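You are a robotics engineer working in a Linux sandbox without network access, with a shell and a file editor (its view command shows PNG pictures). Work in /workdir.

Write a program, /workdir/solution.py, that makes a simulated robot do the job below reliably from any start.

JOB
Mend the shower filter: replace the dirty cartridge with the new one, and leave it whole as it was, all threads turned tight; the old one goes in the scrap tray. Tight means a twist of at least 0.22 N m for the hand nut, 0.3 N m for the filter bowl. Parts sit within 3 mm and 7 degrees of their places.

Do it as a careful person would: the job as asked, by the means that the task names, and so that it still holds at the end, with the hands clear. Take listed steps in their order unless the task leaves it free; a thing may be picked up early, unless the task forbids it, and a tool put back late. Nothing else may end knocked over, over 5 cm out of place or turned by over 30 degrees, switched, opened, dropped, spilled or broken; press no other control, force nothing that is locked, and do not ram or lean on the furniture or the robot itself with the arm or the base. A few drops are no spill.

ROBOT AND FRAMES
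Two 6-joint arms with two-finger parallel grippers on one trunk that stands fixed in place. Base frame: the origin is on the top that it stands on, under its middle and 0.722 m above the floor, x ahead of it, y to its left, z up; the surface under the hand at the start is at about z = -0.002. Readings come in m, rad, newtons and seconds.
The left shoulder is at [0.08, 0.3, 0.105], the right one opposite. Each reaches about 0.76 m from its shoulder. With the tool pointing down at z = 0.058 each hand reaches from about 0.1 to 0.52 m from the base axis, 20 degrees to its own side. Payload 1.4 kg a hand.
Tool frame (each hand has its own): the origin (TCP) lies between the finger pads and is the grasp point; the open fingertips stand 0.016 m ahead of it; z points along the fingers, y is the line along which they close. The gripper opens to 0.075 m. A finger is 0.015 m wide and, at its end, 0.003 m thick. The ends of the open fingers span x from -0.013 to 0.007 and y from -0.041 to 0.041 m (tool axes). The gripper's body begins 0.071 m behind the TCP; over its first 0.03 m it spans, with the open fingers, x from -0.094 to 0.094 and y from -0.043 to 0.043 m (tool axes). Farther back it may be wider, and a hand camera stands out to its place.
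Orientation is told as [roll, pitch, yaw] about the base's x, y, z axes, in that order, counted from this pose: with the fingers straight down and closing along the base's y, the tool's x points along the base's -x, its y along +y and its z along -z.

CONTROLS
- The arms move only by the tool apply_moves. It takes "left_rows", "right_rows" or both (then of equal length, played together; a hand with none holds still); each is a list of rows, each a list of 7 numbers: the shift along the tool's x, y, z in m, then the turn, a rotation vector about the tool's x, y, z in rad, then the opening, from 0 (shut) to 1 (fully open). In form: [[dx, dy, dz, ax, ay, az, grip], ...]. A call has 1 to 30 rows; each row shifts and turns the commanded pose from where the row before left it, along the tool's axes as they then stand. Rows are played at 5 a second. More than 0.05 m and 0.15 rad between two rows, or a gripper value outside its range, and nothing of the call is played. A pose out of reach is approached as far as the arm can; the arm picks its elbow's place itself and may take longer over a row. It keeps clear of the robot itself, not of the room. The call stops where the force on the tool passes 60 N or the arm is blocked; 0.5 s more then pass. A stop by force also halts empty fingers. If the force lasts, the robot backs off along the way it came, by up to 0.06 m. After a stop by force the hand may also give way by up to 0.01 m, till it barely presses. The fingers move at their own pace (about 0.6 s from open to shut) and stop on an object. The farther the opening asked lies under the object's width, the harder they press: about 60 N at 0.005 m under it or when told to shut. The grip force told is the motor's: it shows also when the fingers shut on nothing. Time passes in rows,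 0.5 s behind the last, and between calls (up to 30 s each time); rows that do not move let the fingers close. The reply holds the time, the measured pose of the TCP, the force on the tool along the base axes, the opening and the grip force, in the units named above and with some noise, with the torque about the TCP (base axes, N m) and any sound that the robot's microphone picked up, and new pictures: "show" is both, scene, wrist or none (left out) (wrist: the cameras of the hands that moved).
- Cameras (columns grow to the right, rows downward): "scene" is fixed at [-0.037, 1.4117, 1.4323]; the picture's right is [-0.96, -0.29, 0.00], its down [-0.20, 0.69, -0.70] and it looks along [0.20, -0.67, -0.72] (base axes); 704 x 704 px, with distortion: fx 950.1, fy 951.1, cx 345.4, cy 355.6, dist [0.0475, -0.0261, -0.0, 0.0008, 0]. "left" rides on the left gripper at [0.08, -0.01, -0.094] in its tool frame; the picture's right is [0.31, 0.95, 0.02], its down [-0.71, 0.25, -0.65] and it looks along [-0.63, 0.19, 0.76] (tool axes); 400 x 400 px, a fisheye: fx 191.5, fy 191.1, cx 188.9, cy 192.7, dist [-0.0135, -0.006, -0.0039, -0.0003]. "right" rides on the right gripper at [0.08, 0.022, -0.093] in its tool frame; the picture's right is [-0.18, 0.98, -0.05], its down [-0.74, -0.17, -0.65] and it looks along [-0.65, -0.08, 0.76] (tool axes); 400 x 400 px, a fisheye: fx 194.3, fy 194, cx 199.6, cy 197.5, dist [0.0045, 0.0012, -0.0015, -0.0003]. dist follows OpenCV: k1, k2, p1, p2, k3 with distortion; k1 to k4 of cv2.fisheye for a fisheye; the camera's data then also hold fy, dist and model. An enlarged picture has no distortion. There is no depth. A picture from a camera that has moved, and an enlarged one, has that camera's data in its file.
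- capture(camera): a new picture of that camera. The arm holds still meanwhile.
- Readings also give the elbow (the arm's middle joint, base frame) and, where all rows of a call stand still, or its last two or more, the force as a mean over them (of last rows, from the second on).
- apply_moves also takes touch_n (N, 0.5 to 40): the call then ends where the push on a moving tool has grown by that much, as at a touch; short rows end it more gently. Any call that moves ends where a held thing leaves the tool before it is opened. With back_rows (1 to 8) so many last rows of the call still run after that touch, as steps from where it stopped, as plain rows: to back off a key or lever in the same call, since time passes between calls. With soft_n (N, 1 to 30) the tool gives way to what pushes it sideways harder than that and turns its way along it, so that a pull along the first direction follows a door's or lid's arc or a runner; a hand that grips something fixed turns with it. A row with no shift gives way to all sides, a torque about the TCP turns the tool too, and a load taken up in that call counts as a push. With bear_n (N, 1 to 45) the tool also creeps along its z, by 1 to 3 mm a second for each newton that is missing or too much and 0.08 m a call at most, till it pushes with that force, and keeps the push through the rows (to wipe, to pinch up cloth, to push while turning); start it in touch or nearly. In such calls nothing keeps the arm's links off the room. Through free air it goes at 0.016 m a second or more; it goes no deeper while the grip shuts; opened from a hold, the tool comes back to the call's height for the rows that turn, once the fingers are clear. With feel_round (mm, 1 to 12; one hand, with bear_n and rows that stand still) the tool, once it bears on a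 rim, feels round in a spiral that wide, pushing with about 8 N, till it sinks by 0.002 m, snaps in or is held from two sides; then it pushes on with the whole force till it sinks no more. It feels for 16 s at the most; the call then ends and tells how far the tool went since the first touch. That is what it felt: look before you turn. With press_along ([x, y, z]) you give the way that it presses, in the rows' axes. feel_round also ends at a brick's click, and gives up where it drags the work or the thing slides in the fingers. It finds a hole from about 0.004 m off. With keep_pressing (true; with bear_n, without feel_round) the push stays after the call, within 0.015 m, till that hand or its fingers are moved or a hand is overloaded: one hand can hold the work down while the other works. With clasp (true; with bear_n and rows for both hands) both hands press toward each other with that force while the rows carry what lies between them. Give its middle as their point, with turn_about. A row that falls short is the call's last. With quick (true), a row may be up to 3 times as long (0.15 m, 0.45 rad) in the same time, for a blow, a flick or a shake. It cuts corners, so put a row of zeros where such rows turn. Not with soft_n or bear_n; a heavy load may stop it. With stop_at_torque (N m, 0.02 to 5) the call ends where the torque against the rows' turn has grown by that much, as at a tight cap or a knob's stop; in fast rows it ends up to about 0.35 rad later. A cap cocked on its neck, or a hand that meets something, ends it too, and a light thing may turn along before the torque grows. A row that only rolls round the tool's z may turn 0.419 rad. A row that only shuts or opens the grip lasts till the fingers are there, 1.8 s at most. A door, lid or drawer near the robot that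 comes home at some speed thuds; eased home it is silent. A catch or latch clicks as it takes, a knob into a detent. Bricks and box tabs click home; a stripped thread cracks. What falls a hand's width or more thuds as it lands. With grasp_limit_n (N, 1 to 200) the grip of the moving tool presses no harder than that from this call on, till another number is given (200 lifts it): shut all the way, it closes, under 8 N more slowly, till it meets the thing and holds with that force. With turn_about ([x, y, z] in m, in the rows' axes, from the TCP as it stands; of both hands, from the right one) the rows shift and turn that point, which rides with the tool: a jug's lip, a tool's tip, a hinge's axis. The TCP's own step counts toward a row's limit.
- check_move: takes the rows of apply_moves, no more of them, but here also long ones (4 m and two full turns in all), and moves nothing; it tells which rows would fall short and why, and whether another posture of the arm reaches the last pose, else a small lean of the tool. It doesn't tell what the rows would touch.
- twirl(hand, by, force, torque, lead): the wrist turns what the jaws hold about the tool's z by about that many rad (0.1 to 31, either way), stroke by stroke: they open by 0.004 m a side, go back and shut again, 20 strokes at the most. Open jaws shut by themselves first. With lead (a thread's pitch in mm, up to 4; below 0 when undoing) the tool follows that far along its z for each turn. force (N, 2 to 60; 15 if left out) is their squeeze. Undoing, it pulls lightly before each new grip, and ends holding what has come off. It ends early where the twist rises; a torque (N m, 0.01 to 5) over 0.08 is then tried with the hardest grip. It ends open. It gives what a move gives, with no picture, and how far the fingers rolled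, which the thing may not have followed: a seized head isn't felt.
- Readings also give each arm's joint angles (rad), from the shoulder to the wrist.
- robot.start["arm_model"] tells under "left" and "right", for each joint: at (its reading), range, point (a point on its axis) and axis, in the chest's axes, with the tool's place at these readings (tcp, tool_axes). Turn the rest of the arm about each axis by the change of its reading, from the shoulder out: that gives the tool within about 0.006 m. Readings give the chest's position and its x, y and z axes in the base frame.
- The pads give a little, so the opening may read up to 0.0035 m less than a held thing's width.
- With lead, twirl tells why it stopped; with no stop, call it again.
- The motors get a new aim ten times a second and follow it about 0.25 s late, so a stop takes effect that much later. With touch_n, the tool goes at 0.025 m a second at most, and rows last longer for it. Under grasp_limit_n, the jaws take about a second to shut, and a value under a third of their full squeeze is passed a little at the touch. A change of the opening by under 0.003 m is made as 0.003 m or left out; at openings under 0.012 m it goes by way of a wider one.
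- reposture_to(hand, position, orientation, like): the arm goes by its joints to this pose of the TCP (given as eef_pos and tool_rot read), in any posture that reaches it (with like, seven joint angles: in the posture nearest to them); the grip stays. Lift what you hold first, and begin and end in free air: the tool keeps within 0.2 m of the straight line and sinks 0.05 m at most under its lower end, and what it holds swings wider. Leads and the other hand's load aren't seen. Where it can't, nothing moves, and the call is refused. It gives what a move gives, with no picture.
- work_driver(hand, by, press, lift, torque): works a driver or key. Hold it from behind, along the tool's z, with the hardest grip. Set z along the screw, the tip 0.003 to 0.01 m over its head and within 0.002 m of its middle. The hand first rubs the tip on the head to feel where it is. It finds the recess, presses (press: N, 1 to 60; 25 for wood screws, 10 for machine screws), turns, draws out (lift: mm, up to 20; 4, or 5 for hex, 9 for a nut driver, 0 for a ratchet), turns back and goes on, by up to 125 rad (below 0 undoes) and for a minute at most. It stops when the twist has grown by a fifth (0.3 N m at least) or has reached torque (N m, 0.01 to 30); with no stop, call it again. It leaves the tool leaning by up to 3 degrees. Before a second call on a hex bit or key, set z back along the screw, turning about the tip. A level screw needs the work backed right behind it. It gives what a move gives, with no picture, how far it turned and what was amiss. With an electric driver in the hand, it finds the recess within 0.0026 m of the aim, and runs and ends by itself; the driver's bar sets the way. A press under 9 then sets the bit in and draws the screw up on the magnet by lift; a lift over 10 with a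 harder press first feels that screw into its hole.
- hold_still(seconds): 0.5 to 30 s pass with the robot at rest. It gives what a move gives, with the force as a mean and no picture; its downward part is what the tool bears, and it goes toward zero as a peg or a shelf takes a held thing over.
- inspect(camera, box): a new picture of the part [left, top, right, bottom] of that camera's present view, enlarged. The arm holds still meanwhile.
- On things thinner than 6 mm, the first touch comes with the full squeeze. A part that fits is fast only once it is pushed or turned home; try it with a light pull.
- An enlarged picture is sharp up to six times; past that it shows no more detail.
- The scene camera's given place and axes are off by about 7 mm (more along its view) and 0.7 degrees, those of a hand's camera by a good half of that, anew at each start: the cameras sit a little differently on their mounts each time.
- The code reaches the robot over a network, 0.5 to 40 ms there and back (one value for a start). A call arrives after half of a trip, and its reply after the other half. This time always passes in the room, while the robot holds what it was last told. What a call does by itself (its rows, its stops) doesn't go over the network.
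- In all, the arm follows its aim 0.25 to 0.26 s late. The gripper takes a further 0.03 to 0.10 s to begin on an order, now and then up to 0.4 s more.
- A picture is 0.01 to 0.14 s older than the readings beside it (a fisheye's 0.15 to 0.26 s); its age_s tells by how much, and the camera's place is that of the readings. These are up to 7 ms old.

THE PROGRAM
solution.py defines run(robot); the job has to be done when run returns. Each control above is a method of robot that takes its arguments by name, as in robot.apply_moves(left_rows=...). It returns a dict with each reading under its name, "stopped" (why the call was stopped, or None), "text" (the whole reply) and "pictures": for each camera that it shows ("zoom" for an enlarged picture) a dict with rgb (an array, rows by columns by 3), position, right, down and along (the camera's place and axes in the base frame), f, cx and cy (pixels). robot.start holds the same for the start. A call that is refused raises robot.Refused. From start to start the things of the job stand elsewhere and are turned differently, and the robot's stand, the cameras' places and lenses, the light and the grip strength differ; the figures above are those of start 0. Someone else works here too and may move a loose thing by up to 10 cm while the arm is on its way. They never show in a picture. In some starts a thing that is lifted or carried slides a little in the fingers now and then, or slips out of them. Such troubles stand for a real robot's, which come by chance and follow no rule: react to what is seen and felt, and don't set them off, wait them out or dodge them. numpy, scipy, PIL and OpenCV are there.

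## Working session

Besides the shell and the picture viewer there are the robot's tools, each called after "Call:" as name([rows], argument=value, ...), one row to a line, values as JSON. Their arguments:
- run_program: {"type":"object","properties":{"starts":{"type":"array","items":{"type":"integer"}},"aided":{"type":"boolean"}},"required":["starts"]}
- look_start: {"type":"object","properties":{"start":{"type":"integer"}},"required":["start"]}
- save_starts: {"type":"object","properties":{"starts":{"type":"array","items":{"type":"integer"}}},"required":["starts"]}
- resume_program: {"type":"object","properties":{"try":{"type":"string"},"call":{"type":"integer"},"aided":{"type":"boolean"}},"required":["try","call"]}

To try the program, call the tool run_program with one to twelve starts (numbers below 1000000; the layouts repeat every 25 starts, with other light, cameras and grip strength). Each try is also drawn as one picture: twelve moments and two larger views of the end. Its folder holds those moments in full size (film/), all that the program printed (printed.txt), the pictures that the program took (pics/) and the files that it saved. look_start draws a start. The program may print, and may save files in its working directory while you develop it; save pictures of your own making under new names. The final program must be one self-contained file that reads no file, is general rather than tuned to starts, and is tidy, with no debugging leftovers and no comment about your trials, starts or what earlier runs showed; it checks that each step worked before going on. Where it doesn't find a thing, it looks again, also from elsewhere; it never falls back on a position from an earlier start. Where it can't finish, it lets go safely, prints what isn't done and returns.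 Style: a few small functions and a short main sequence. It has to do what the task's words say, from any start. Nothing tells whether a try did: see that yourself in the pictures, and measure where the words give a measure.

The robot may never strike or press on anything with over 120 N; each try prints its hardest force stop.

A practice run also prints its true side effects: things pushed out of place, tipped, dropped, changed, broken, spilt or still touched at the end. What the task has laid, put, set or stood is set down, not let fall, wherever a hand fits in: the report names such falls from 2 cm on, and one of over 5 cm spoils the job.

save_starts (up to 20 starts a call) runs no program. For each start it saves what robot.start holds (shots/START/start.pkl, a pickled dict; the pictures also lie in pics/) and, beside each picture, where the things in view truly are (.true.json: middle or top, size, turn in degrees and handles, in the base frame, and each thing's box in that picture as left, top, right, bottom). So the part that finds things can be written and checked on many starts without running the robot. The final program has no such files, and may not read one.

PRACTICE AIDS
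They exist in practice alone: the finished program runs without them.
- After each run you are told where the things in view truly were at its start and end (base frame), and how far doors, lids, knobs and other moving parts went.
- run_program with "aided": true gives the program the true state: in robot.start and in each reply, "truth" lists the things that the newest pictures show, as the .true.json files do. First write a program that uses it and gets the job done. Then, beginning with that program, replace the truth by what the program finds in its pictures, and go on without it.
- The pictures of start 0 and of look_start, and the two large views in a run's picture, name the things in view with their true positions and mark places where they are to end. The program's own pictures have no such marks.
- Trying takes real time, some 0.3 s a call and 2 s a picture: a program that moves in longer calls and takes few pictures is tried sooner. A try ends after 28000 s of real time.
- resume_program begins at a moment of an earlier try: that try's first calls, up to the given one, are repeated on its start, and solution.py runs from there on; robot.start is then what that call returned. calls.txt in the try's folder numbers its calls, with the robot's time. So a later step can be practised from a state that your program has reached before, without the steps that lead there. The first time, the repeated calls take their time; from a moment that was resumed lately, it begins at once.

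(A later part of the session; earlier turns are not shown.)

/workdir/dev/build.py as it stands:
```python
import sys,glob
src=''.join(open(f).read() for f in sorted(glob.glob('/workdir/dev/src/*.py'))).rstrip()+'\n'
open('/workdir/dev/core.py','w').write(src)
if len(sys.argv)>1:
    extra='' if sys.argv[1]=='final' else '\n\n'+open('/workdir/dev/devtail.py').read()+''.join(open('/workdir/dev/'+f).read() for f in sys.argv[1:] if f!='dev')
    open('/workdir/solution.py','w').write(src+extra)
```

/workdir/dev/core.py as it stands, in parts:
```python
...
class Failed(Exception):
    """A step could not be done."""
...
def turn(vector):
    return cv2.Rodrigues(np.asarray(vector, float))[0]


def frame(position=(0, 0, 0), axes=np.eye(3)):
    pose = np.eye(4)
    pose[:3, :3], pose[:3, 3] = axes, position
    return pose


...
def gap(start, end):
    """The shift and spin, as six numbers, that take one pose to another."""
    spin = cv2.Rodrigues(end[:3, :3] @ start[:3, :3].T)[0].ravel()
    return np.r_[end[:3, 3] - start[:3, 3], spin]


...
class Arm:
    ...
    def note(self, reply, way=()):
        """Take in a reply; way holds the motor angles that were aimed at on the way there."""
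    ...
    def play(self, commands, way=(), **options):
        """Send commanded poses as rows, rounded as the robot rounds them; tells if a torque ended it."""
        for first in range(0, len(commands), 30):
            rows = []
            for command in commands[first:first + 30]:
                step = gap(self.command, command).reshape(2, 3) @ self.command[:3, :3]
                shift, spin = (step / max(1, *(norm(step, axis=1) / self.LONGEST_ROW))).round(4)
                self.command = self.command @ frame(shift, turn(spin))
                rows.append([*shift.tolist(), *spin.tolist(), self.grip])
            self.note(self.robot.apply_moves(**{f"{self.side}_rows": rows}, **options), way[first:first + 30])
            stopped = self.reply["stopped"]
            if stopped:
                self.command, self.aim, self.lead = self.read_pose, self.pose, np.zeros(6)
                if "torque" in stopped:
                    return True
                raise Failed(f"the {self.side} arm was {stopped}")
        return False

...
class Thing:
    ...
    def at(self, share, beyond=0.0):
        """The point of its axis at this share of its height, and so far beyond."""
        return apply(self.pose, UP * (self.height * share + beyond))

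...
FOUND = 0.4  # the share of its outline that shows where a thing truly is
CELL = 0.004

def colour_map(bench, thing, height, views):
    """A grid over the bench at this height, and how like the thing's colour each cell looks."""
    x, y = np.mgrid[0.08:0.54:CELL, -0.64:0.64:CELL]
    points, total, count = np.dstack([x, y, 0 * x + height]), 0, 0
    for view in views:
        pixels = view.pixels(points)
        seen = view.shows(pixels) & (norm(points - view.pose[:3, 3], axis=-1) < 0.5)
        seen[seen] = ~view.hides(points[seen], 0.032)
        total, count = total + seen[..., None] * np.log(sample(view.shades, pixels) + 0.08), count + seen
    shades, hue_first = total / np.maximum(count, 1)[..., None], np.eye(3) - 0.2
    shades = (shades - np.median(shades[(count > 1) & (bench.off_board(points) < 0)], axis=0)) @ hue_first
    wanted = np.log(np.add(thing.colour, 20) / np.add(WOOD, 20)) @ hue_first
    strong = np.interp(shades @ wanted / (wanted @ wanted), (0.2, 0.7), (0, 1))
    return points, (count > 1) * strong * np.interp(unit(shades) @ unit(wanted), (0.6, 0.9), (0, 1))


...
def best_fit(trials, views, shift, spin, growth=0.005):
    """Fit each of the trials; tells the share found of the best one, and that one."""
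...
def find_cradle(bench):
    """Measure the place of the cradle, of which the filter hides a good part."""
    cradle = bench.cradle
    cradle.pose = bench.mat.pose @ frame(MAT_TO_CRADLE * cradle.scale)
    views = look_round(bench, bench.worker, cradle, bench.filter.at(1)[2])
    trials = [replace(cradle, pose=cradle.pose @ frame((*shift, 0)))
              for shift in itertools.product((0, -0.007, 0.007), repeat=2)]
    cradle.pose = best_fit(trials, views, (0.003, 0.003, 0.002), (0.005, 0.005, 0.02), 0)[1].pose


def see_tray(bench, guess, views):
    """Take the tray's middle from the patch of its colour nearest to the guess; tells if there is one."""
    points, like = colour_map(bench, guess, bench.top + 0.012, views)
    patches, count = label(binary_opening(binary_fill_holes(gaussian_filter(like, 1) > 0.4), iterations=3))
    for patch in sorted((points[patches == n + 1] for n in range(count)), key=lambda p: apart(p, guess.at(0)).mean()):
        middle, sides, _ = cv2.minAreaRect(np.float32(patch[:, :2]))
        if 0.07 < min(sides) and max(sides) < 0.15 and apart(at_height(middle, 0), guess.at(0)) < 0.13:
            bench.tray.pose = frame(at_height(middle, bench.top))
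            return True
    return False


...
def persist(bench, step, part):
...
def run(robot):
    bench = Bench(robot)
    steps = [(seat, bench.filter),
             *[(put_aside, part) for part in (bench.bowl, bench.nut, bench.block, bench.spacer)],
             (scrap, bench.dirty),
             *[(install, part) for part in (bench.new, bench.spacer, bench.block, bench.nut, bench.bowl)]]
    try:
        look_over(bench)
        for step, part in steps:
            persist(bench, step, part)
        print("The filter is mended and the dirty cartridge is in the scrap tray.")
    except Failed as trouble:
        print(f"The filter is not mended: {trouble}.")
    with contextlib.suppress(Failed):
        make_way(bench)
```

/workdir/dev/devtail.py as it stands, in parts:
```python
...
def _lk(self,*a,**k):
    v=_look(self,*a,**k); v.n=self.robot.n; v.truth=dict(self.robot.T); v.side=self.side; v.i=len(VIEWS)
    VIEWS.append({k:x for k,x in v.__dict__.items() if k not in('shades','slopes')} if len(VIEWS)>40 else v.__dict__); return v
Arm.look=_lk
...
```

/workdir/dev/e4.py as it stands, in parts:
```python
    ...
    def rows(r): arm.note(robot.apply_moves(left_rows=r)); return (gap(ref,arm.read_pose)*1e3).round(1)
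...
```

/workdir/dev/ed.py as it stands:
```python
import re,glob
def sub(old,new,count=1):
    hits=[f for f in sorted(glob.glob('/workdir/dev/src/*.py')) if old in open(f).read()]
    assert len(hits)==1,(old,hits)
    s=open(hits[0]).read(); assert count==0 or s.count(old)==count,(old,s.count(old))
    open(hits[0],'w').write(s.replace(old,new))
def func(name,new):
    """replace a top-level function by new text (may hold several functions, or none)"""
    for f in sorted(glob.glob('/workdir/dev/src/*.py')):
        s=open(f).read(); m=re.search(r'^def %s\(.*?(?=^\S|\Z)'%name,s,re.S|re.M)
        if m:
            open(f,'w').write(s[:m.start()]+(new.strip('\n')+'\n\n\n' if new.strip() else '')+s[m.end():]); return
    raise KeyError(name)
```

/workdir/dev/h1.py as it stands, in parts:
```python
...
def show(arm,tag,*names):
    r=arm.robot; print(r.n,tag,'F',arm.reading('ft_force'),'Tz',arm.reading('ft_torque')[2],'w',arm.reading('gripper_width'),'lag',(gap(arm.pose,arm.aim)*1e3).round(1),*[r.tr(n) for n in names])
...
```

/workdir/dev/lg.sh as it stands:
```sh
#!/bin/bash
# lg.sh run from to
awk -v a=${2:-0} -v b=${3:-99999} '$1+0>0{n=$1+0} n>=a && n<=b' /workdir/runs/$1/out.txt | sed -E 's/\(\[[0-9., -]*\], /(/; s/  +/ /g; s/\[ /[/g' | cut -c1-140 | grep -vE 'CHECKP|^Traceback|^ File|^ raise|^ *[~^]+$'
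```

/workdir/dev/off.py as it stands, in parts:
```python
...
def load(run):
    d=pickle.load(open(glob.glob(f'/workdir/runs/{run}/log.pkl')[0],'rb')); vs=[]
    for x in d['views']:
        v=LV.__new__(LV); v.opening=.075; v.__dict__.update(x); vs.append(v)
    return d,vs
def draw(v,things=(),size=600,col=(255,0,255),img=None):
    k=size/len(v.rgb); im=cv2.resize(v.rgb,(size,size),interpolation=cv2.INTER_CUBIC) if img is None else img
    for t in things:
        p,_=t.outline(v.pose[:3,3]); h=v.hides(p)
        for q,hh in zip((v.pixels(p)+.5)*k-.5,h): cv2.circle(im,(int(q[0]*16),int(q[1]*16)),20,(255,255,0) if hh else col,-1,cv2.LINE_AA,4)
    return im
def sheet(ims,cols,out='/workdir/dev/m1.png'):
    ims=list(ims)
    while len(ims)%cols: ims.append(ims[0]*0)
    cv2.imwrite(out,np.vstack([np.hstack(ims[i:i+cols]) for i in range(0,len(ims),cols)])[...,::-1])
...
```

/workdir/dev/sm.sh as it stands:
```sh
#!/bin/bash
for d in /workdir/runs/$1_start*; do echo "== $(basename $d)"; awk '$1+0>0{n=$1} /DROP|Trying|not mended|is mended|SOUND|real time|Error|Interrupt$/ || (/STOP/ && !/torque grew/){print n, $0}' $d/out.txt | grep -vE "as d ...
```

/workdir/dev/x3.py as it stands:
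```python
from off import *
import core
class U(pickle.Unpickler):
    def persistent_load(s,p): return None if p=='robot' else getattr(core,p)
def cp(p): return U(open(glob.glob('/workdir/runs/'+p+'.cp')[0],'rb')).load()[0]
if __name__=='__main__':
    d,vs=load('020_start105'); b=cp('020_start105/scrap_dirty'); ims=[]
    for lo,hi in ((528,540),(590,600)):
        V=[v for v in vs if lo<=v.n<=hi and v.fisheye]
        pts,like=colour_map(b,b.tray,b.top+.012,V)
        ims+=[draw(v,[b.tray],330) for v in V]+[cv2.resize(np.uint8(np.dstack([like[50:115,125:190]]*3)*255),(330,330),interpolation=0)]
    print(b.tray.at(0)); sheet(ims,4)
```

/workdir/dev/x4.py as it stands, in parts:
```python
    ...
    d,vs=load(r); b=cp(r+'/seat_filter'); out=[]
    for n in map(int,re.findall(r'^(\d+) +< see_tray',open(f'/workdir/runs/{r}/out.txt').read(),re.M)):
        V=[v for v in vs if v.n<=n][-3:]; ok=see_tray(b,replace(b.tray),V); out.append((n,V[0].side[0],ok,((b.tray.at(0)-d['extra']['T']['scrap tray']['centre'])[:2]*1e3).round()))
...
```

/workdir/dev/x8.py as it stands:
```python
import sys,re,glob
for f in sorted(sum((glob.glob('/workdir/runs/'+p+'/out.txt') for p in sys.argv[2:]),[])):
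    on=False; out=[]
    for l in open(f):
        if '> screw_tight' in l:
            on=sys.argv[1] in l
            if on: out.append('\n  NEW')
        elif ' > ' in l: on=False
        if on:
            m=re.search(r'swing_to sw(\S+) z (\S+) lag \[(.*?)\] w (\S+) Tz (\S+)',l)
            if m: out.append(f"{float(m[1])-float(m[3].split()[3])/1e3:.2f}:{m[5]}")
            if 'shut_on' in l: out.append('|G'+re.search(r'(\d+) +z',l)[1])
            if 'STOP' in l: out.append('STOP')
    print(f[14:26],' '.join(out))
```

```bash
cd /workdir/dev; cat off.py | head -30; cat > p15.py <<'E'
from ed import *
sub('''            rows = []
            for command in commands[first:first + 30]:
                step = gap(self.command, command).reshape(2, 3) @ self.command[:3, :3]
                shift, spin = (step / max(1, *(norm(step, axis=1) / self.LONGEST_ROW))).round(4)
                self.command = self.command @ frame(shift, turn(spin))
                rows.append([*shift.tolist(), *spin.tolist(), self.grip])
            self.note(self.robot.apply_moves(**{f"{self.side}_rows": rows}, **options), way[first:first + 30])
            stopped = self.reply["stopped"]
''','''            rows, sent = [], self.command
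            for command in commands[first:first + 30]:
                step = gap(sent, command).reshape(2, 3) @ sent[:3, :3]
                shift, spin = (step / max(1, *(norm(step, axis=1) / self.LONGEST_ROW))).round(4)
                sent = sent @ frame(shift, turn(spin))
                rows.append([*shift.tolist(), *spin.tolist(), self.grip])
            try:
                reply = self.robot.apply_moves(**{f"{self.side}_rows": rows}, **options)
            except self.robot.Refused as refusal:
                raise Failed(f"a move of the {self.side} arm was refused") from refusal
            self.note(reply, way[first:first + 30])
            self.command, stopped = sent, reply["stopped"]
''')
sub('''    cradle.pose = best_fit(trials, views, (0.003, 0.003, 0.002), (0.005, 0.005, 0.02), 0)[1].pose
''','''    share, best = best_fit(trials, views, (0.003, 0.003, 0.002), (0.005, 0.005, 0.02), 0)
    if share < FOUND / 2:
        raise Failed("the cradle is not to be seen")
    cradle.pose = best.pose
''')
sub('''        for step, part in steps:
            persist(bench, step, part)
''','''        while steps:
            persist(bench, *steps[0])
            del steps[0]
''')
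sub('''        print(f"The filter is not mended: {trouble}.")
''','''        undone = ", ".join(f"{step.__name__.replace('_', ' ')} the {part.name}" for step, part in steps)
        print(f"The filter is not mended: {trouble}. Still to do: {undone}.")
''')
E
python3 p15.py; python3 build.py dev; du -sh ../runs; df -h /workdir | tail -1; ls -la ../runs/024_start125/log.pkl
```

```text
# offline helpers
import pickle,sys,os,glob,json,time
sys.path.insert(0,'/workdir/dev')
from core import *
np.set_printoptions(suppress=True, linewidth=200, precision=4)
class LV(View):
    def __getattr__(v,n):
        if n not in('shades','slopes'): raise AttributeError(n)
        v.shades=cv2.GaussianBlur(v.rgb/np.float32(255),(0,0),.6); v.slopes=np.gradient(v.shades,axis=(1,0)); return v.__dict__[n]
def load(run):
    d=pickle.load(open(glob.glob(f'/workdir/runs/{run}/log.pkl')[0],'rb')); vs=[]
    for x in d['views']:
        v=LV.__new__(LV); v.opening=.075; v.__dict__.update(x); vs.append(v)
    return d,vs
def draw(v,things=(),size=600,col=(255,0,255),img=None):
    k=size/len(v.rgb); im=cv2.resize(v.rgb,(size,size),interpolation=cv2.INTER_CUBIC) if img is None else img
    for t in things:
        p,_=t.outline(v.pose[:3,3]); h=v.hides(p)
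        for q,hh in zip((v.pixels(p)+.5)*k-.5,h): cv2.circle(im,(int(q[0]*16),int(q[1]*16)),20,(255,255,0) if hh else col,-1,cv2.LINE_AA,4)
    return im
def sheet(ims,cols,out='/workdir/dev/m1.png'):
    ims=list(ims)
    while len(ims)%cols: ims.append(ims[0]*0)
    cv2.imwrite(out,np.vstack([np.hstack(ims[i:i+cols]) for i in range(0,len(ims),cols)])[...,::-1])
class FR:
    def __init__(s,start): s.start=start
def replay(d,side='left'):
    """per call: cmd joints, measured joints, joint torques"""
    arm=Arm(FR(d['log'][0][2]),side); cmd=arm.read_pose; out=[]; q=arm.motors
    for i,(n,k,o) in enumerate(d['log']):
11G	../runs
/dev/vda        252G   12G   70G  15% /
-rw-r--r-- 1 agent agent 137914798 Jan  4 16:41 ../runs/024_start125/log.pkl
```

```bash
cd /workdir/dev; python3 - <<'E'
s=open('devtail.py').read()
s=s.replace("{k:x for k,x in v.__dict__.items() if k not in('shades','slopes')} if len(VIEWS)>40","{k:cv2.imencode('.jpg',x,[1,97])[1] if k=='rgb' else x for k,x in v.__dict__.items() if k not in('shades','slopes')} if len(VIEWS)>40")
open('devtail.py','w').write(s)
s=open('off.py').read()
s=s.replace("v.__dict__.update(x); vs.append(v)","v.__dict__.update(x); vs.append(v)\n        if v.rgb.ndim<3: v.rgb=cv2.imdecode(v.rgb,1)")
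open('off.py','w').write(s)
E
python3 build.py dev; python3 -c "
import runpy; runpy.run_path('/workdir/solution.py'); print('ok')"
```

```text
ok
```

Call:
run_program(starts=[151,127,133,136,142,148], aided=true)

```text
start 151: the simulator could not run this start; take another

start 127: the program ran to its end; ended at 1780 s after 1169 calls; force stops 0; side effects: none; picture: runs/029_start127/film.png
truly, at the start (base frame, m): new cartridge middle [0.316, -0.184, 0.019], turned 1.0 degrees; spacer disc middle [0.261, 0.341, 0.085], turned -81.0 degrees; carbon block middle [0.261, 0.341, 0.105], turned -82.0 degrees; filter bowl middle [0.262, 0.341, 0.104], turned 175.0 degrees; dirty cartridge middle [0.261, 0.341, 0.062], turned -81.0 degrees; scrap tray top [0.333, 0.206, 0.014], turned -178.0 degrees; scrap tray middle [0.333, 0.206, 0.021], turned -178.0 degrees; filter head middle [0.262, 0.341, 0.07], turned -82.0 degrees; service board middle [0.273, 0.262, 0.007], turned -82.0 degrees; cedar block middle [0.51, 0.38, 0.009], turned 71.0 degrees; teal t-shirt middle [0.536, 0.203, 0.03], its own corners (two of the hem, then the upper outer ends) [[0.612, 0.223, 0.0], [0.555, 0.198, 0.0], [0.501, 0.29, -0.001], [0.61, 0.142, -0.001]], the middle of its top edge [0.453, 0.227, 0.004], 20% lying open; blue dish middle [0.608, -0.23, 0.007], turned 93.0 degrees; folded yellow t-shirt middle [0.599, -0.051, 0.035], turned 99.0 degrees; folded red t-shirt middle [0.587, -0.045, 0.014], turned 97.0 degrees; linen tray middle [0.592, -0.049, 0.005], turned 98.0 degrees; filter leaflet middle [0.467, 0.655, 0.131], turned -82.0 degrees
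truly, at the end (base frame, m): new cartridge middle [0.262, 0.341, 0.062], turned 82.0 degrees; spacer disc middle [0.262, 0.34, 0.085], turned -28.0 degrees; carbon block middle [0.262, 0.339, 0.105], turned -59.0 degrees; hand nut middle [0.262, 0.34, 0.127], turned -88.0 degrees; filter bowl middle [0.262, 0.34, 0.103], turned -50.0 degrees; dirty cartridge middle [0.332, 0.203, 0.033], turned -90.0 degrees; scrap tray top [0.333, 0.206, 0.014], turned -177.0 degrees; filter head middle [0.262, 0.34, 0.07], turned -83.0 degrees; service board middle [0.273, 0.263, 0.007], turned -82.0 degrees; filter leaflet middle [0.467, 0.655, 0.131], turned -82.0 degrees; scrap tray middle [0.333, 0.206, 0.021], turned -177.0 degrees; cedar block middle [0.51, 0.38, 0.009], turned 71.0 degrees

start 133: the program ran to its end; ended at 1979 s after 1337 calls; force stops 0; side effects: none; picture: runs/029_start133/film.png
truly, at the start (base frame, m): new cartridge middle [0.243, -0.299, 0.02], turned -102.0 degrees; spacer disc middle [0.346, 0.126, 0.074], turned -104.0 degrees; carbon block middle [0.346, 0.126, 0.093], turned -104.0 degrees; hand nut middle [0.346, 0.126, 0.114], turned -104.0 degrees; filter bowl middle [0.346, 0.126, 0.092], turned 97.0 degrees; dirty cartridge middle [0.346, 0.126, 0.052], turned -104.0 degrees; scrap tray top [0.411, -0.014, 0.006], turned 174.0 degrees; folded yellow t-shirt middle [0.516, -0.359, 0.026], turned 78.0 degrees; folded red t-shirt middle [0.507, -0.349, 0.005], turned 75.0 degrees; linen tray middle [0.51, -0.355, -0.004], turned 76.0 degrees; filter head middle [0.346, 0.126, 0.06], turned -104.0 degrees; filter leaflet middle [0.654, 0.346, 0.123], turned -104.0 degrees; blue dish middle [0.414, -0.524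, -0.001], turned 72.0 degrees; teal t-shirt middle [0.551, -0.1, 0.023], its own corners (two of the hem, then the upper outer ends) [[0.628, -0.109, -0.008], [0.566, -0.112, -0.008], [0.55, -0.006, -0.008], [0.597, -0.183, -0.008]], the middle of its top edge [0.482, -0.046, -0.003], 20% lying open; service board middle [0.328, 0.052, 0.0], turned -104.0 degrees; scrap tray middle [0.411, -0.014, 0.013], turned 174.0 degrees
truly, at the end (base frame, m): new cartridge middle [0.345, 0.127, 0.052], turned -30.0 degrees; spacer disc middle [0.345, 0.126, 0.074], turned -109.0 degrees; carbon block middle [0.345, 0.126, 0.093], turned -82.0 degrees; filter bowl middle [0.345, 0.126, 0.091], turned -7.0 degrees; dirty cartridge middle [0.41, -0.017, 0.024], turned -157.0 degrees; scrap tray top [0.41, -0.014, 0.006], turned 174.0 degrees; blue dish middle [0.414, -0.524, -0.001], turned 72.0 degrees; folded yellow t-shirt middle [0.516, -0.359, 0.026], turned 78.0 degrees; folded red t-shirt middle [0.507, -0.349, 0.005], turned 75.0 degrees; linen tray middle [0.51, -0.355, -0.004], turned 76.0 degrees; filter head middle [0.345, 0.126, 0.06], turned -105.0 degrees
truly, parts that move: brown carton left wall turns from 90 (shut) to 0 (open) degrees: 2 at the start, 2 to 2 on the way, 2 at the end; brown carton back wall turns from 90 (shut) to 0 (open) degrees: 178 at the start, 178 to 178 on the way, 178 at the end; brown carton back bottom flap turns from 90 (shut) to 0 (open) degrees: 0 at the start, 0 to 0 on the way, 0 at the end; brown carton left bottom flap turns from 90 (shut) to 0 (open) degrees: 0 at the start, 0 to 0 on the way, 0 at the end

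start 136: the program ran to its end; ended at 1888 s after 1284 calls; force stops 0; side effects: none; picture: runs/029_start136/film.png
truly, at the start (base frame, m): new cartridge middle [0.228, -0.238, 0.021], turned 179.0 degrees; spacer disc middle [0.271, 0.126, 0.076], turned -83.0 degrees; carbon block middle [0.271, 0.126, 0.095], turned -83.0 degrees; filter bowl middle [0.271, 0.126, 0.093], turned -32.0 degrees; dirty cartridge middle [0.271, 0.126, 0.054], turned -83.0 degrees; scrap tray top [0.369, -0.171, 0.008], turned -169.0 degrees; scrap tray middle [0.369, -0.171, 0.015], turned -169.0 degrees; filter leaflet middle [0.481, 0.445, 0.125], turned -82.0 degrees; cedar block middle [0.53, 0.167, 0.003], turned 97.0 degrees; folded yellow t-shirt middle [0.606, -0.25, 0.031], turned 104.0 degrees; folded red t-shirt middle [0.593, -0.263, 0.01], turned 97.0 degrees; filter head middle [0.271, 0.126, 0.061], turned -83.0 degrees; linen tray middle [0.597, -0.263, -0.002], turned 97.0 degrees; blue dish middle [0.538, -0.462, 0.002], turned 97.0 degrees; service board middle [0.281, 0.051, 0.001], turned -83.0 degrees; teal t-shirt middle [0.543, -0.011, 0.024], its own corners (two of the hem, then the upper outer ends) [[0.619, 0.008, -0.006], [0.561, -0.016, -0.006], [0.508, 0.076, -0.007], [0.616, -0.072, -0.007]], the middle of its top edge [0.46, 0.014, -0.002], 20% lying open
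truly, at the end (base frame, m): new cartridge middle [0.271, 0.127, 0.054], turned -127.0 degrees; spacer disc middle [0.27, 0.126, 0.076], turned -118.0 degrees; carbon block middle [0.27, 0.125, 0.095], turned -167.0 degrees; filter bowl middle [0.271, 0.126, 0.093], turned 29.0 degrees; dirty cartridge middle [0.351, -0.173, 0.026], turned -136.0 degrees; scrap tray top [0.369, -0.17, 0.008], turned -169.0 degrees; filter leaflet middle [0.481, 0.445, 0.125], turned -82.0 degrees; filter head middle [0.271, 0.126, 0.061], turned -84.0 degrees; scrap tray middle [0.369, -0.17, 0.015], turned -169.0 degrees; blue dish middle [0.538, -0.462, 0.002], turned 97.0 degrees
truly, parts that move: brown carton back bottom flap turns from 90 (shut) to 0 (open) degrees: 0 at the start, 0 to 0 on the way, 0 at the end; brown carton front bottom flap turns from 90 (shut) to 0 (open) degrees: 0 at the start, 0 to 0 on the way, 0 at the end; brown carton left bottom flap turns from 90 (shut) to 0 (open) degrees: 0 at the start, 0 to 0 on the way, 0 at the end

start 142: the program ran to its end; ended at 2164 s after 1435 calls; force stops 0; side effects: none; picture: runs/029_start142/film.png
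truly, at the start (base frame, m): new cartridge middle [0.321, -0.188, 0.028], turned 39.0 degrees; spacer disc middle [0.277, 0.145, 0.082], turned -76.0 degrees; carbon block middle [0.277, 0.145, 0.101], turned -76.0 degrees; filter bowl middle [0.277, 0.145, 0.099], turned -76.0 degrees; dirty cartridge middle [0.277, 0.145, 0.06], turned -76.0 degrees; scrap tray top [0.392, -0.105, 0.014], turned -72.0 degrees; cedar block middle [0.47, 0.195, 0.01], turned 96.0 degrees; filter head middle [0.277, 0.145, 0.067], turned -76.0 degrees; service board middle [0.296, 0.071, 0.007], turned -76.0 degrees; scrap tray middle [0.392, -0.105, 0.02], turned -72.0 degrees; filter leaflet middle [0.445, 0.486, 0.131], turned -73.0 degrees; teal t-shirt middle [0.564, 0.042, 0.031], its own corners (two of the hem, then the upper outer ends) [[0.637, 0.07, 0.0], [0.583, 0.039, 0.0], [0.519, 0.124, 0.0], [0.644, -0.01, 0.0]], the middle of its top edge [0.478, 0.057, 0.005], 20% lying open; folded yellow t-shirt middle [0.655, -0.204, 0.038], turned 105.0 degrees; folded red t-shirt middle [0.642, -0.199, 0.016], turned 103.0 degrees; linen tray middle [0.647, -0.202, 0.004], turned 104.0 degrees; blue dish middle [0.678, -0.387, 0.007], turned 94.0 degrees
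truly, at the end (base frame, m): new cartridge middle [0.277, 0.144, 0.06], turned 109.0 degrees; spacer disc middle [0.277, 0.146, 0.082], turned -85.0 degrees; carbon block middle [0.277, 0.146, 0.101], turned -168.0 degrees; filter bowl middle [0.277, 0.145, 0.099], turned -44.0 degrees; dirty cartridge middle [0.389, -0.104, 0.032], turned -121.0 degrees; scrap tray top [0.392, -0.105, 0.014], turned -72.0 degrees; filter leaflet middle [0.445, 0.486, 0.131], turned -73.0 degrees; filter head middle [0.277, 0.145, 0.067], turned -76.0 degrees

start 148: the program ran to its end; ended at 1735 s after 1137 calls; force stops 0; side effects: none; picture: runs/029_start148/film.png
truly, at the start (base frame, m): new cartridge middle [0.231, -0.227, 0.02], turned 29.0 degrees; spacer disc middle [0.309, 0.214, 0.074], turned -101.0 degrees; carbon block middle [0.309, 0.214, 0.093], turned -101.0 degrees; hand nut middle [0.309, 0.214, 0.114], turned -100.0 degrees; filter bowl middle [0.309, 0.214, 0.092], turned 140.0 degrees; dirty cartridge middle [0.308, 0.214, 0.052], turned -101.0 degrees; scrap tray top [0.34, 0.031, 0.006], turned -160.0 degrees; filter head middle [0.309, 0.214, 0.059], turned -100.0 degrees; folded yellow t-shirt middle [0.505, -0.256, 0.027], turned 81.0 degrees; folded red t-shirt middle [0.496, -0.247, 0.006], turned 79.0 degrees; linen tray middle [0.499, -0.252, -0.003], turned 80.0 degrees; blue dish middle [0.418, -0.42, 0.0], turned 77.0 degrees; service board middle [0.295, 0.142, 0.0], turned -100.0 degrees; scrap tray middle [0.34, 0.031, 0.014], turned -160.0 degrees; cedar block middle [0.566, 0.187, 0.008], turned -81.0 degrees; filter leaflet middle [0.591, 0.456, 0.124], turned -101.0 degrees
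truly, at the end (base frame, m): new cartridge middle [0.307, 0.216, 0.052], turned 107.0 degrees; spacer disc middle [0.308, 0.216, 0.074], turned -136.0 degrees; carbon block middle [0.308, 0.215, 0.093], turned -67.0 degrees; filter bowl middle [0.308, 0.216, 0.091], turned 16.0 degrees; dirty cartridge middle [0.338, 0.031, 0.024], turned -127.0 degrees; scrap tray top [0.34, 0.031, 0.006], turned -160.0 degrees; blue dish middle [0.418, -0.42, 0.0], turned 77.0 degrees; filter head middle [0.308, 0.216, 0.059], turned -102.0 degrees; service board middle [0.295, 0.142, 0.0], turned -100.0 degrees; filter leaflet middle [0.591, 0.456, 0.124], turned -101.0 degrees; folded yellow t-shirt middle [0.505, -0.256, 0.027], turned 81.0 degrees
```

```bash
cd /workdir/dev; ./sm.sh 029
```

```text
== 029_start127
1168 The filter is mended and the dirty cartridge is in the scrap tray.
1168 real time 2301 cpu 76 sim 1780.2
== 029_start133
1336 The filter is mended and the dirty cartridge is in the scrap tray.
1336 real time 2601 cpu 69 sim 1978.8
== 029_start136
1283 The filter is mended and the dirty cartridge is in the scrap tray.
1283 real time 2486 cpu 71 sim 1888.1
== 029_start142
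1434 The filter is mended and the dirty cartridge is in the scrap tray.
1434 real time 2775 cpu 85 sim 2164.5
== 029_start148
1136 The filter is mended and the dirty cartridge is in the scrap tray.
1136 real time 2278 cpu 65 sim 1734.5
```

```bash
cd /workdir/dev; cp -r src src_r029; python3 x8.py bowl 029* | sed -E 's/\|G12 -1.[0-9]+:[-0-9.]+ //g; s/[-0-9.]+:0?//g'; cat > x9.py <<'E'
import sys,re,glob
for f in sorted(sum((glob.glob('/workdir/runs/'+p+'/out.txt') for p in sys.argv[1:]),[])):
    out=[]
    for l in open(f):
        m=re.search(r'> (install|seat|survey|put_aside|scrap) (\w+)',l)
        if m: out.append(' '+m[1][:2]+':'+m[2][:2])
        if re.search(r'\d +slip_on sw',l): out.append('*')
        if 'sinks_in' in l: out.append('w')
    print(f[14:26],''.join(out))
E
python3 x9.py 024* 029*; grep -n "scrap" ../runs/029_start136/out.txt | cut -c1-100
```

```text
029_start127 
  NEW |G12 STOP -0.14 |G200 .19 .23 .27 .23 .26 .3 .3 .35 .34 .33 .38 .35 .36 .5 .72
029_start133 
  NEW |G12 STOP -0.13 |G200 .16 .22 .21 .14 .23 .26 .32 .31 .31 .3 .35 .38 .35 .4 .36 .36 .54 .78
029_start136 
  NEW |G12 STOP -0.14 |G200 .2 .22 .23 .24 .29 .25 .31 .28 .3 .29 .37 .59 .71
029_start142 
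  NEW |G12 STOP -0.11 |G200 .15 .22 .23 .26 .29 .29 .25 .3 .35 .38 .31 .33 .31 .33 .5 .61
029_start148 
  NEW |G12 STOP -0.1 |G200 .19 .22 .27 .25 .22 .29 .3 .27 .34 .37 .41 .42 .42 .38 .4 .39 .43 .65
024_start125  su:ri su:le se:fi pu:fi pu:ha pu:ca pu:sp sc:di in:ne pu:ne* in:sp* in:ca* in:ha* in:fi*
024_start134  su:ri su:le su:ri su:le se:fi*w*w*w*w*w*w*w*w*w se:fi*w pu:fi pu:ha pu:ca pu:sp sc:di in:ne pu:ne* in:sp* in:ca* in:ha* in:fi*
024_start141  su:ri su:le se:fi pu:fi pu:ha pu:ca pu:sp sc:di pu:di in:ne pu:ne* in:sp* in:ca* in:ha* in:fi*
024_start143  su:ri su:le se:fi pu:fi pu:ha pu:ca pu:sp sc:di in:ne* in:sp* in:ca* in:ha* in:fi*
029_start127  su:ri su:le se:fi pu:fi pu:ha pu:ca pu:sp sc:di in:ne pu:ne* in:sp* in:ca* in:ha* in:fi*
029_start133  su:ri su:le se:fi pu:fi pu:ha pu:ca pu:sp sc:di pu:di in:ne pu:ne* in:sp* in:ca* in:ha* in:fi*
029_start136  su:ri su:le se:fi pu:fi pu:ha pu:ca pu:sp sc:di pu:di in:ne pu:ne* in:sp* in:ca* in:ha** in:fi*
029_start142  su:ri su:le su:ri su:le se:fi pu:fi pu:ha pu:ca pu:sp sc:di pu:di in:ne pu:ne* in:sp* in:ca* in:ha* in:fi*
029_start148  su:ri su:le se:fi pu:fi pu:ha pu:ca pu:sp sc:di in:ne pu:ne*w* in:sp* in:ca* in:ha* in:fi*
10:112  < see_tray scrap tray True
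157:CHECKPOINT scrap_dirty call 564
158:564 t812 > scrap dirty cartridge
180:650  < see_tray scrap tray True
187:691  < see_tray scrap tray True
398:The filter is mended and the dirty cartridge is in the scrap tray.
```

```bash
cd /workdir/dev; ./lg.sh 029_start136 620 692; ./lg.sh 029_start142 82 260 | cut -c1-120; ./lg.sh 029_start148 | grep -B4 -A3 sinks_in
```

```text
622 fit set_down dirty cartridge 0.71 at [240.5 -65. 23.2] d [-0.1 0.1 0.2] tilt [0.2 0. ] s0.994 err [4.5 3. 2.2] 0
622 t876 > locate dirty cartridge right
634 fit best1 dirty cartridge 0.63 at [237.8 -61.4 22.4] d [-2.7 3.6 0.4] tilt [0.6 -0. ] s0.994 err [1.8 6.6 1.4] 0
634 t906 > pick_up right dirty cartridge [0.361 -0.165 0.008] [0.361 -0.165 0.058]
637 fit pick_up dirty cartridge 0.71 at [237.5 -61.2 22.3] d [-0.2 0.1 -0.1] tilt [0.4 0. ] s0.994 err [1.5 6.8 1.3] 0
639 < shut_on right dirty cartridge 26.6 z 30.5 lag [1.6 -0.4 0.8 -5.4] w 39.1 Tz 0.02 (-82.0, 0)
641 fit see_in_hand dirty cartridge 0.76 at [236.6 -60.4 50.5] d [-1.3 0.5 -0.1] tilt [-0.1 0.4] s0.994 err [1.6 6.6 0.5] 0
641 t914 > find_tray right
650 < see_tray scrap tray True
650 t928 > set_down right [0.357 -0.166 0.012]
653 fit see_in_hand dirty cartridge 0.76 at [356.1 -165.5 90.9] d [-0. 0.1 -0.1] tilt [-0.1 0.5] s0.994 err [5.1 7.5 -1.1] 0
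656 fit see_in_hand dirty cartridge 0.76 at [355.7 -165.8 90.7] d [0. 0. -0.] tilt [-0. 0.4] s0.994 err [5.7 7.2 -1.3] 0
677 < touch_down right z 32.9 lag [0.9 0.1 -1.9 3. ] w 38.8 Tz 0.01 (-82.0, 0)
682 fit set_down dirty cartridge 0.72 at [355.7 -166. 24.7] d [-0.3 -0.2 0.2] tilt [-0.1 0.4] s0.994 err [4.7 7. -1.3] 0
682 t952 > find_tray right
691 < see_tray scrap tray True
691 t965 > install new cartridge
691 t965 > locate new cartridge left
90 fit best10 filter 0.43 at [272.8 147.1 82.8] d [4.8 -0.9 0.8] tilt [-0.3 1. 14.3] s1.005 err [-4.2 2.1 15.8] 0
99 fit best10 filter 0.51 at [272.7 147.3 84.4] d [-0.1 0.2 1.7] tilt [-0.5 0.7 13.3] s0.997 err [-4.3 2.3 17.4] 0
99 fit best18 mat 0.63 at [221.6 334.9 13.1] d [-2.4 -5.1 1.6] tilt [0.3 0.4 14.7] s0.999
100 fit best1 mat 0.63 at [221.7 334.8 13. ] d [0.1 -0.1 -0. ] tilt [0.3 0.7 14.7] s1.000
100 t150 > find_tray
111 < see_tray scrap tray True
111 t184 > locate new cartridge
120 fit best1 new cartridge 0.08 at [320.3 -184.5 30.8] d [0.3 -0.5 -0.2] tilt [0.1 0. ] s0.997 err [10.3 75.5 2.8] 0
120 fit best19 new cartridge 0.12 at [328.2 -181.7 36.1] d [7.9 2.8 5.2] tilt [-13.2 21.7] s0.997 err [18.2 78.3 8.1] 0
120 fit best19 new cartridge 0.14 at [328.2 -181.9 36.2] d [0. -0.2 0.2] tilt [-15.8 20.9] s0.997 err [18.2 78.1 8.2] 0
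120 fit best19 new cartridge 0.14 at [327.8 -182.5 37. ] d [-0.4 -0.6 0.8] tilt [-16.1 20.9] s0.997 err [17.8 77.5 9. ] 
130 fit best1 new cartridge 0.15 at [193.5 50.5 32.2] d [1.5 -1.5 1.2] tilt [0.3 -0.5] s0.997 err [-116.5 310.5 4.2] 0
130 fit best19 new cartridge 0.19 at [194.9 51.1 34.2] d [1.3 0.6 2.1] tilt [-21. 79.5] s0.997 err [-115.1 311.1 6.2] 0
130 fit best19 new cartridge 0.29 at [193. 50.5 31.5] d [-1.9 -0.6 -2.7] tilt [-18.4 71.2] s0.997 err [-117. 310.5 3.5] 
130 fit best19 new cartridge 0.31 at [193.4 53.6 27.7] d [0.4 3. -3.8] tilt [-18.3 71.2] s0.997 err [-116.6 313.6 -0.3] 
130 t224 > survey right
169 t282 > survey left
221 fit best1 new cartridge 0.69 at [308.4 -257.1 27.5] d [0.4 2.9 -3.5] tilt [0. 1.3] s0.997 err [-1.6 2.9 -0.5] 0
221 t364 > seat filter
231 fit best10 filter 0.43 at [272.6 146.9 82.9] d [-0.2 -0.5 0.9] tilt [-0.6 1.1 14.2] s1.004 err [-4.4 1.9 15.9] 0
240 fit best10 filter 0.50 at [272.6 147.3 84.6] d [0. 0.4 1.8] tilt [-0.4 0.7 13.1] s0.997 err [-4.4 2.3 17.6] 0
249 fit best9 cradle 0.43 at [270.5 147.4 12.4] d [-0.5 0.5 1. ] tilt [0.3 0.7 14.7] s0.997
249 t415 > put_aside filter bowl
249 t415 > locate filter bowl
258 fit best1 filter bowl 0.51 at [272.8 147.3 100.3] d [0. -0.1 -0.2] tilt [-0.6 0.9] s0.998 err [-4.2 2.3 1.3] 0
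258 t430 > pick_up left filter bowl [0.254 0.418 0.013] [0.254 0.418 0.063]
659 fit see_in_hand new cartridge 0.71 at [301.6 220.3 147.9] d [0. -0. -0.] tilt [0. 0.3] s0.986 err [-5.4 3.3 -6.1] 1
663 t970 > slip_on left [0.302 0.219 0.111]
668 slip_on sw-0.00 z 135.5 lag [1.9 -0.6 -4.8 -1.5] w 41.2 Tz 0.0 (-99.0, 0) foot [-1.4 0.4 -1.1]
669 fit see_in_hand new cartridge 0.70 at [300.1 219.5 127.5] d [0.1 0. -0. ] tilt [-0.9 -0.7] s0.986 err [-4.9 3.5 -6.5] 2
672 sinks_in sw-0.00 z 135.4 lag [1.3 -0.5 -4.8 0.4] w 41.2 Tz 0.01 (-99.0, 0)
674 fit see_in_hand new cartridge 0.69 at [301.3 219.2 135.7] d [-0. -0. 0.] tilt [-0.3 0.5] s0.986 err [-4.7 3.2 -6.3] 1
681 slip_on sw-0.00 z 127.8 lag [0.5 -0.3 2.8 0.7] w 41.2 Tz 0.02 (-99.0, 0) foot [-0.4 0.4 -8.9]
682 fit see_in_hand new cartridge 0.68 at [301.3 219.4 119.8] d [0. 0. -0.] tilt [-0.7 0.3] s0.986 err [-5.7 2.4 -6.2] 1
```

```bash
cd /workdir/dev; cat > x10.py <<'E'
from x3 import *
d,vs=load('029_start136'); b=cp('029_start136/scrap_dirty'); ims=[]
for lo,hi in ((101,112),(642,650),(683,691)):
    V=[v for v in vs if lo<=v.n<=hi and v.fisheye][-3:]
    pts,like=colour_map(b,b.tray,b.top+.012,V)
    ims+=[draw(v,[],300) for v in V]+[cv2.resize(np.uint8(np.dstack([like[45:100,90:145][::-1,::-1]]*3)*255),(300,300),interpolation=0)]
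    see_tray(b,replace(b.tray),V); print(b.tray.at(0))
print(d['extra']['T']['scrap tray']); sheet(ims,4)
E
python3 x10.py
```

```text
[ 0.3602 -0.1649  0.0078]
[ 0.3566 -0.1659  0.0078]
[ 0.3541 -0.1665  0.0078]
{'name': 'scrap tray', 'centre': [0.369, -0.17, 0.015], 'size': [0.106, 0.096, 0.023], 'yaw': -169.0, 'tilt': 0, 'foot_top_z': [0.003, 0.026]}
```

View /workdir/dev/m1.png

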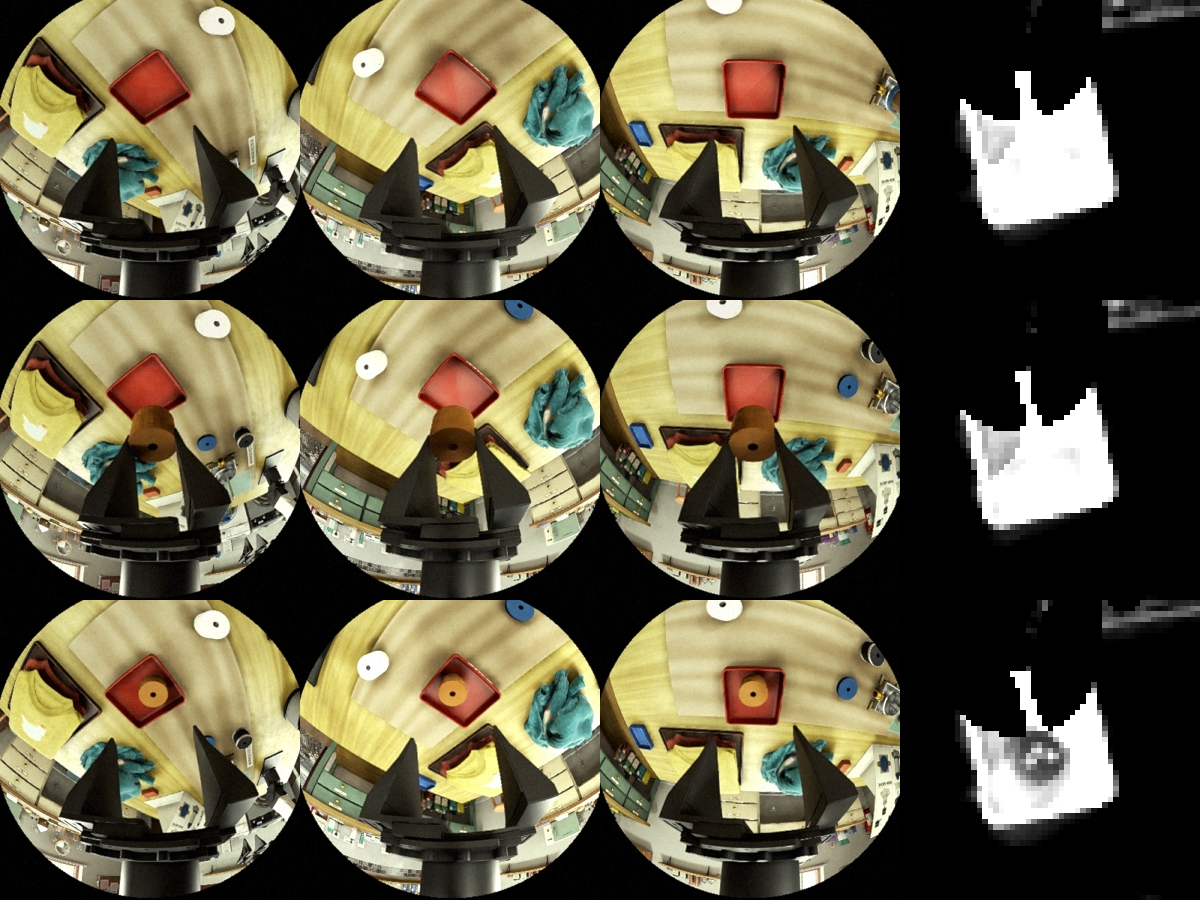

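```bash
cd /workdir/dev; cp core.py core_old.py; cat > p16.py <<'E'
from ed import *
sub('''def colour_map(bench, thing, height, views):
    """A grid over the bench at this height, and how like the thing's colour each cell looks."""''',
'''def colour_map(bench, thing, height, views, least=2):
    """A grid over the bench at this height, and how like the thing's colour each cell looks that enough views show."""''')
sub('''np.median(shades[(count > 1) &''','''np.median(shades[(count >= least) &''')
sub('''    return points, (count > 1) * strong''','''    return points, (count >= least) * strong''')
sub('''colour_map(bench, guess, bench.top + 0.012, views)''','''colour_map(bench, guess, bench.top + 0.012, views, 1)''')
E
python3 p16.py; python3 build.py dev; cat > x11.py <<'E'
from x3 import *
import core_old,re
ims=[]
for r in sorted(glob.glob('/workdir/runs/02[149]_*')):
    r=os.path.basename(r)
    if not os.path.exists(f'/workdir/runs/{r}/log.pkl'): continue
    d,vs=load(r); b=cp(r+'/scrap_dirty'); out=[]
    txt=open(f'/workdir/runs/{r}/out.txt').read()
    m=re.findall(r'fit set_down dirty.*err \[(.*?)\]',txt)
    if not m: continue
    off=np.array(m[-1].split(),float)[:2]/1e3
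    for n in map(int,re.findall(r'(\d+) +< see_tray',txt)):
        V=[v for v in vs if n-10<=v.n<=n and v.fisheye][-3:]; t=np.array(V[-1].truth['scrap tray']['centre'][:2])+off
        g=replace(b.tray,pose=frame([*t,b.top]))
        for f in (core_old.see_tray,see_tray):
            ok=f(b,g,V); out.append(f'{norm(b.tray.at(0)[:2]-t)*1e3:.0f}' if ok else 'NO')
        out.append('|')
        pts,like=colour_map(b,b.tray,b.top+.012,V,1); i,j=int((t[0]-.08)/CELL)+30,int((t[1]+.64)/CELL)+30; like=np.pad(like,30)
        ims.append(cv2.resize(np.uint8(np.dstack([like[i-28:i+28,j-28:j+28][::-1,::-1]]*3)*255),(112,112),interpolation=0))
    print(r,*out); del d,vs
sheet(ims,9)
E
python3 x11.py
```

```text
021_start103 1 1 | 1 1 | 2 2 |
021_start109 1 1 | 2 1 | 2 2 |
021_start114 2 3 | 5 5 | 11 5 |
021_start115 NO NO | NO NO | NO NO |
024_start125 1 1 | 0 0 | 3 2 |
024_start134 1 3 | 1 1 | 1 1 |
024_start141 2 2 | 1 1 | 1 1 |Traceback (most recent call last):
  File "/workdir/dev/x11.py", line 19, in <module>
    ims.append(cv2.resize(np.uint8(np.dstack([like[i-28:i+28,j-28:j+28][::-1,::-1]]*3)*255),(112,112),interpolation=0))
               ~~~~~~~~~~^^^^^^^^^^^^^^^^^^^^^^^^^^^^^^^^^^^^^^^^^^^^^^^^^^^^^^^^^^^^^^^^^^^^^^^^^^^^^^^^^^^^^^^^^^^^^
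cv2.error: OpenCV(4.12.0) /io/opencv/modules/imgproc/src/resize.cpp:4208: error: (-215:Assertion failed) !ssize.empty() in function 'resize'
```

View /workdir/dev/m1.png

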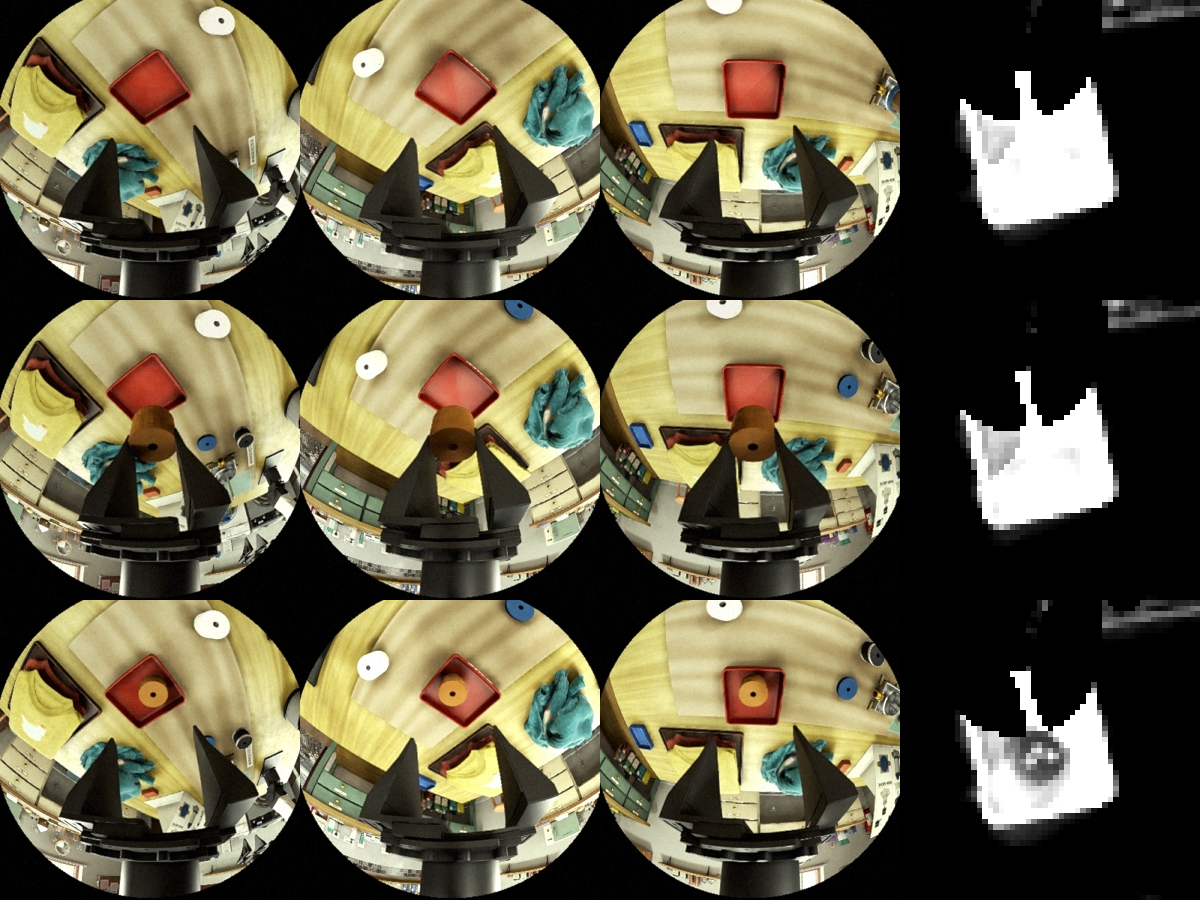

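```bash
cd /workdir/dev; sed -i "s|^    for n in map(int|    if norm(off)>.03: continue\n    for n in map(int|" x11.py; python3 x11.py
```

```text
021_start103 1 1 | 1 1 | 2 2 |
021_start109 1 1 | 2 1 | 2 2 |
021_start114 2 3 | 5 5 | 11 5 |
024_start125 1 1 | 0 0 | 3 2 |
024_start134 1 3 | 1 1 | 1 1 |
024_start141 2 2 | 1 1 | 1 1 |
029_start127 3 3 | 4 4 | 4 4 |
029_start133 3 5 | 2 5 | 7 6 |
029_start136 13 2 | 17 2 | 20 2 |
029_start142 3 2 | 2 2 | 4 2 |
029_start148 1 1 | 1 2 | 1 2 |
```

View /workdir/dev/m1.png

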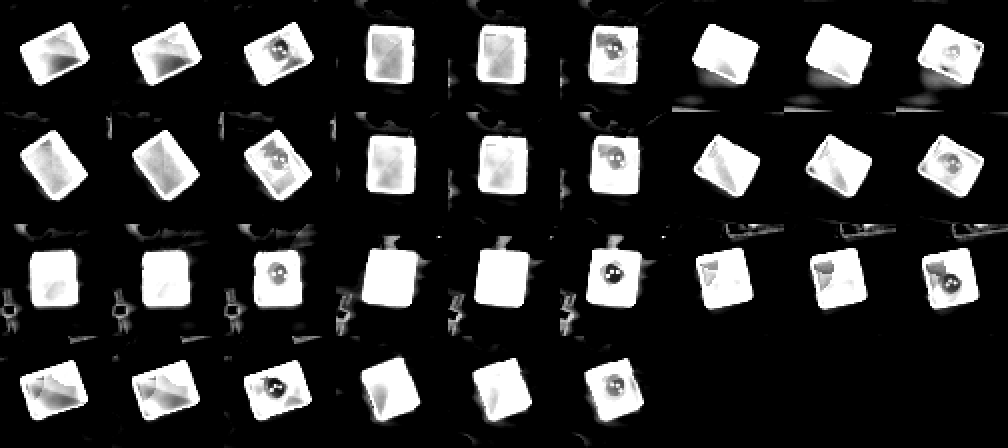

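```bash
cd /workdir/dev; cat > p17.py <<'E'
from ed import *
sub('''    """A grid over the bench at this height, and how like the thing's colour each cell looks that enough views show."""''',
'''    """A grid at this height, and how like the thing's colour each cell is that at least so many views show."""''')
E
python3 p17.py; python3 build.py final; cd ..; awk 'length>120{print FNR": "length}' solution.py; python3 - <<'E'
import ast,re,runpy
s=open('/workdir/solution.py').read(); t=ast.parse(s)
names=[n.name for n in ast.walk(t) if isinstance(n,(ast.FunctionDef,ast.ClassDef))]+[a.asname or a.name for n in ast.walk(t) if isinstance(n,(ast.Import,ast.ImportFrom)) for a in n.names]+re.findall(r'^\s*([A-Z_]+) =',s,re.M)
print('unused',[n for n in names if len(re.findall(r'\b%s\b'%n,s))<2]); runpy.run_path('/workdir/solution.py'); print(len(s.split('\n')), 'open(' in s)
E
```

```text
unused ['run']
1249 False
```

Call:
run_program(starts=[6,21,24])

```text
start 6: the simulator could not run this start; take another

start 21: the simulator could not run this start; take another

start 24: the simulator could not run this start; take another
```

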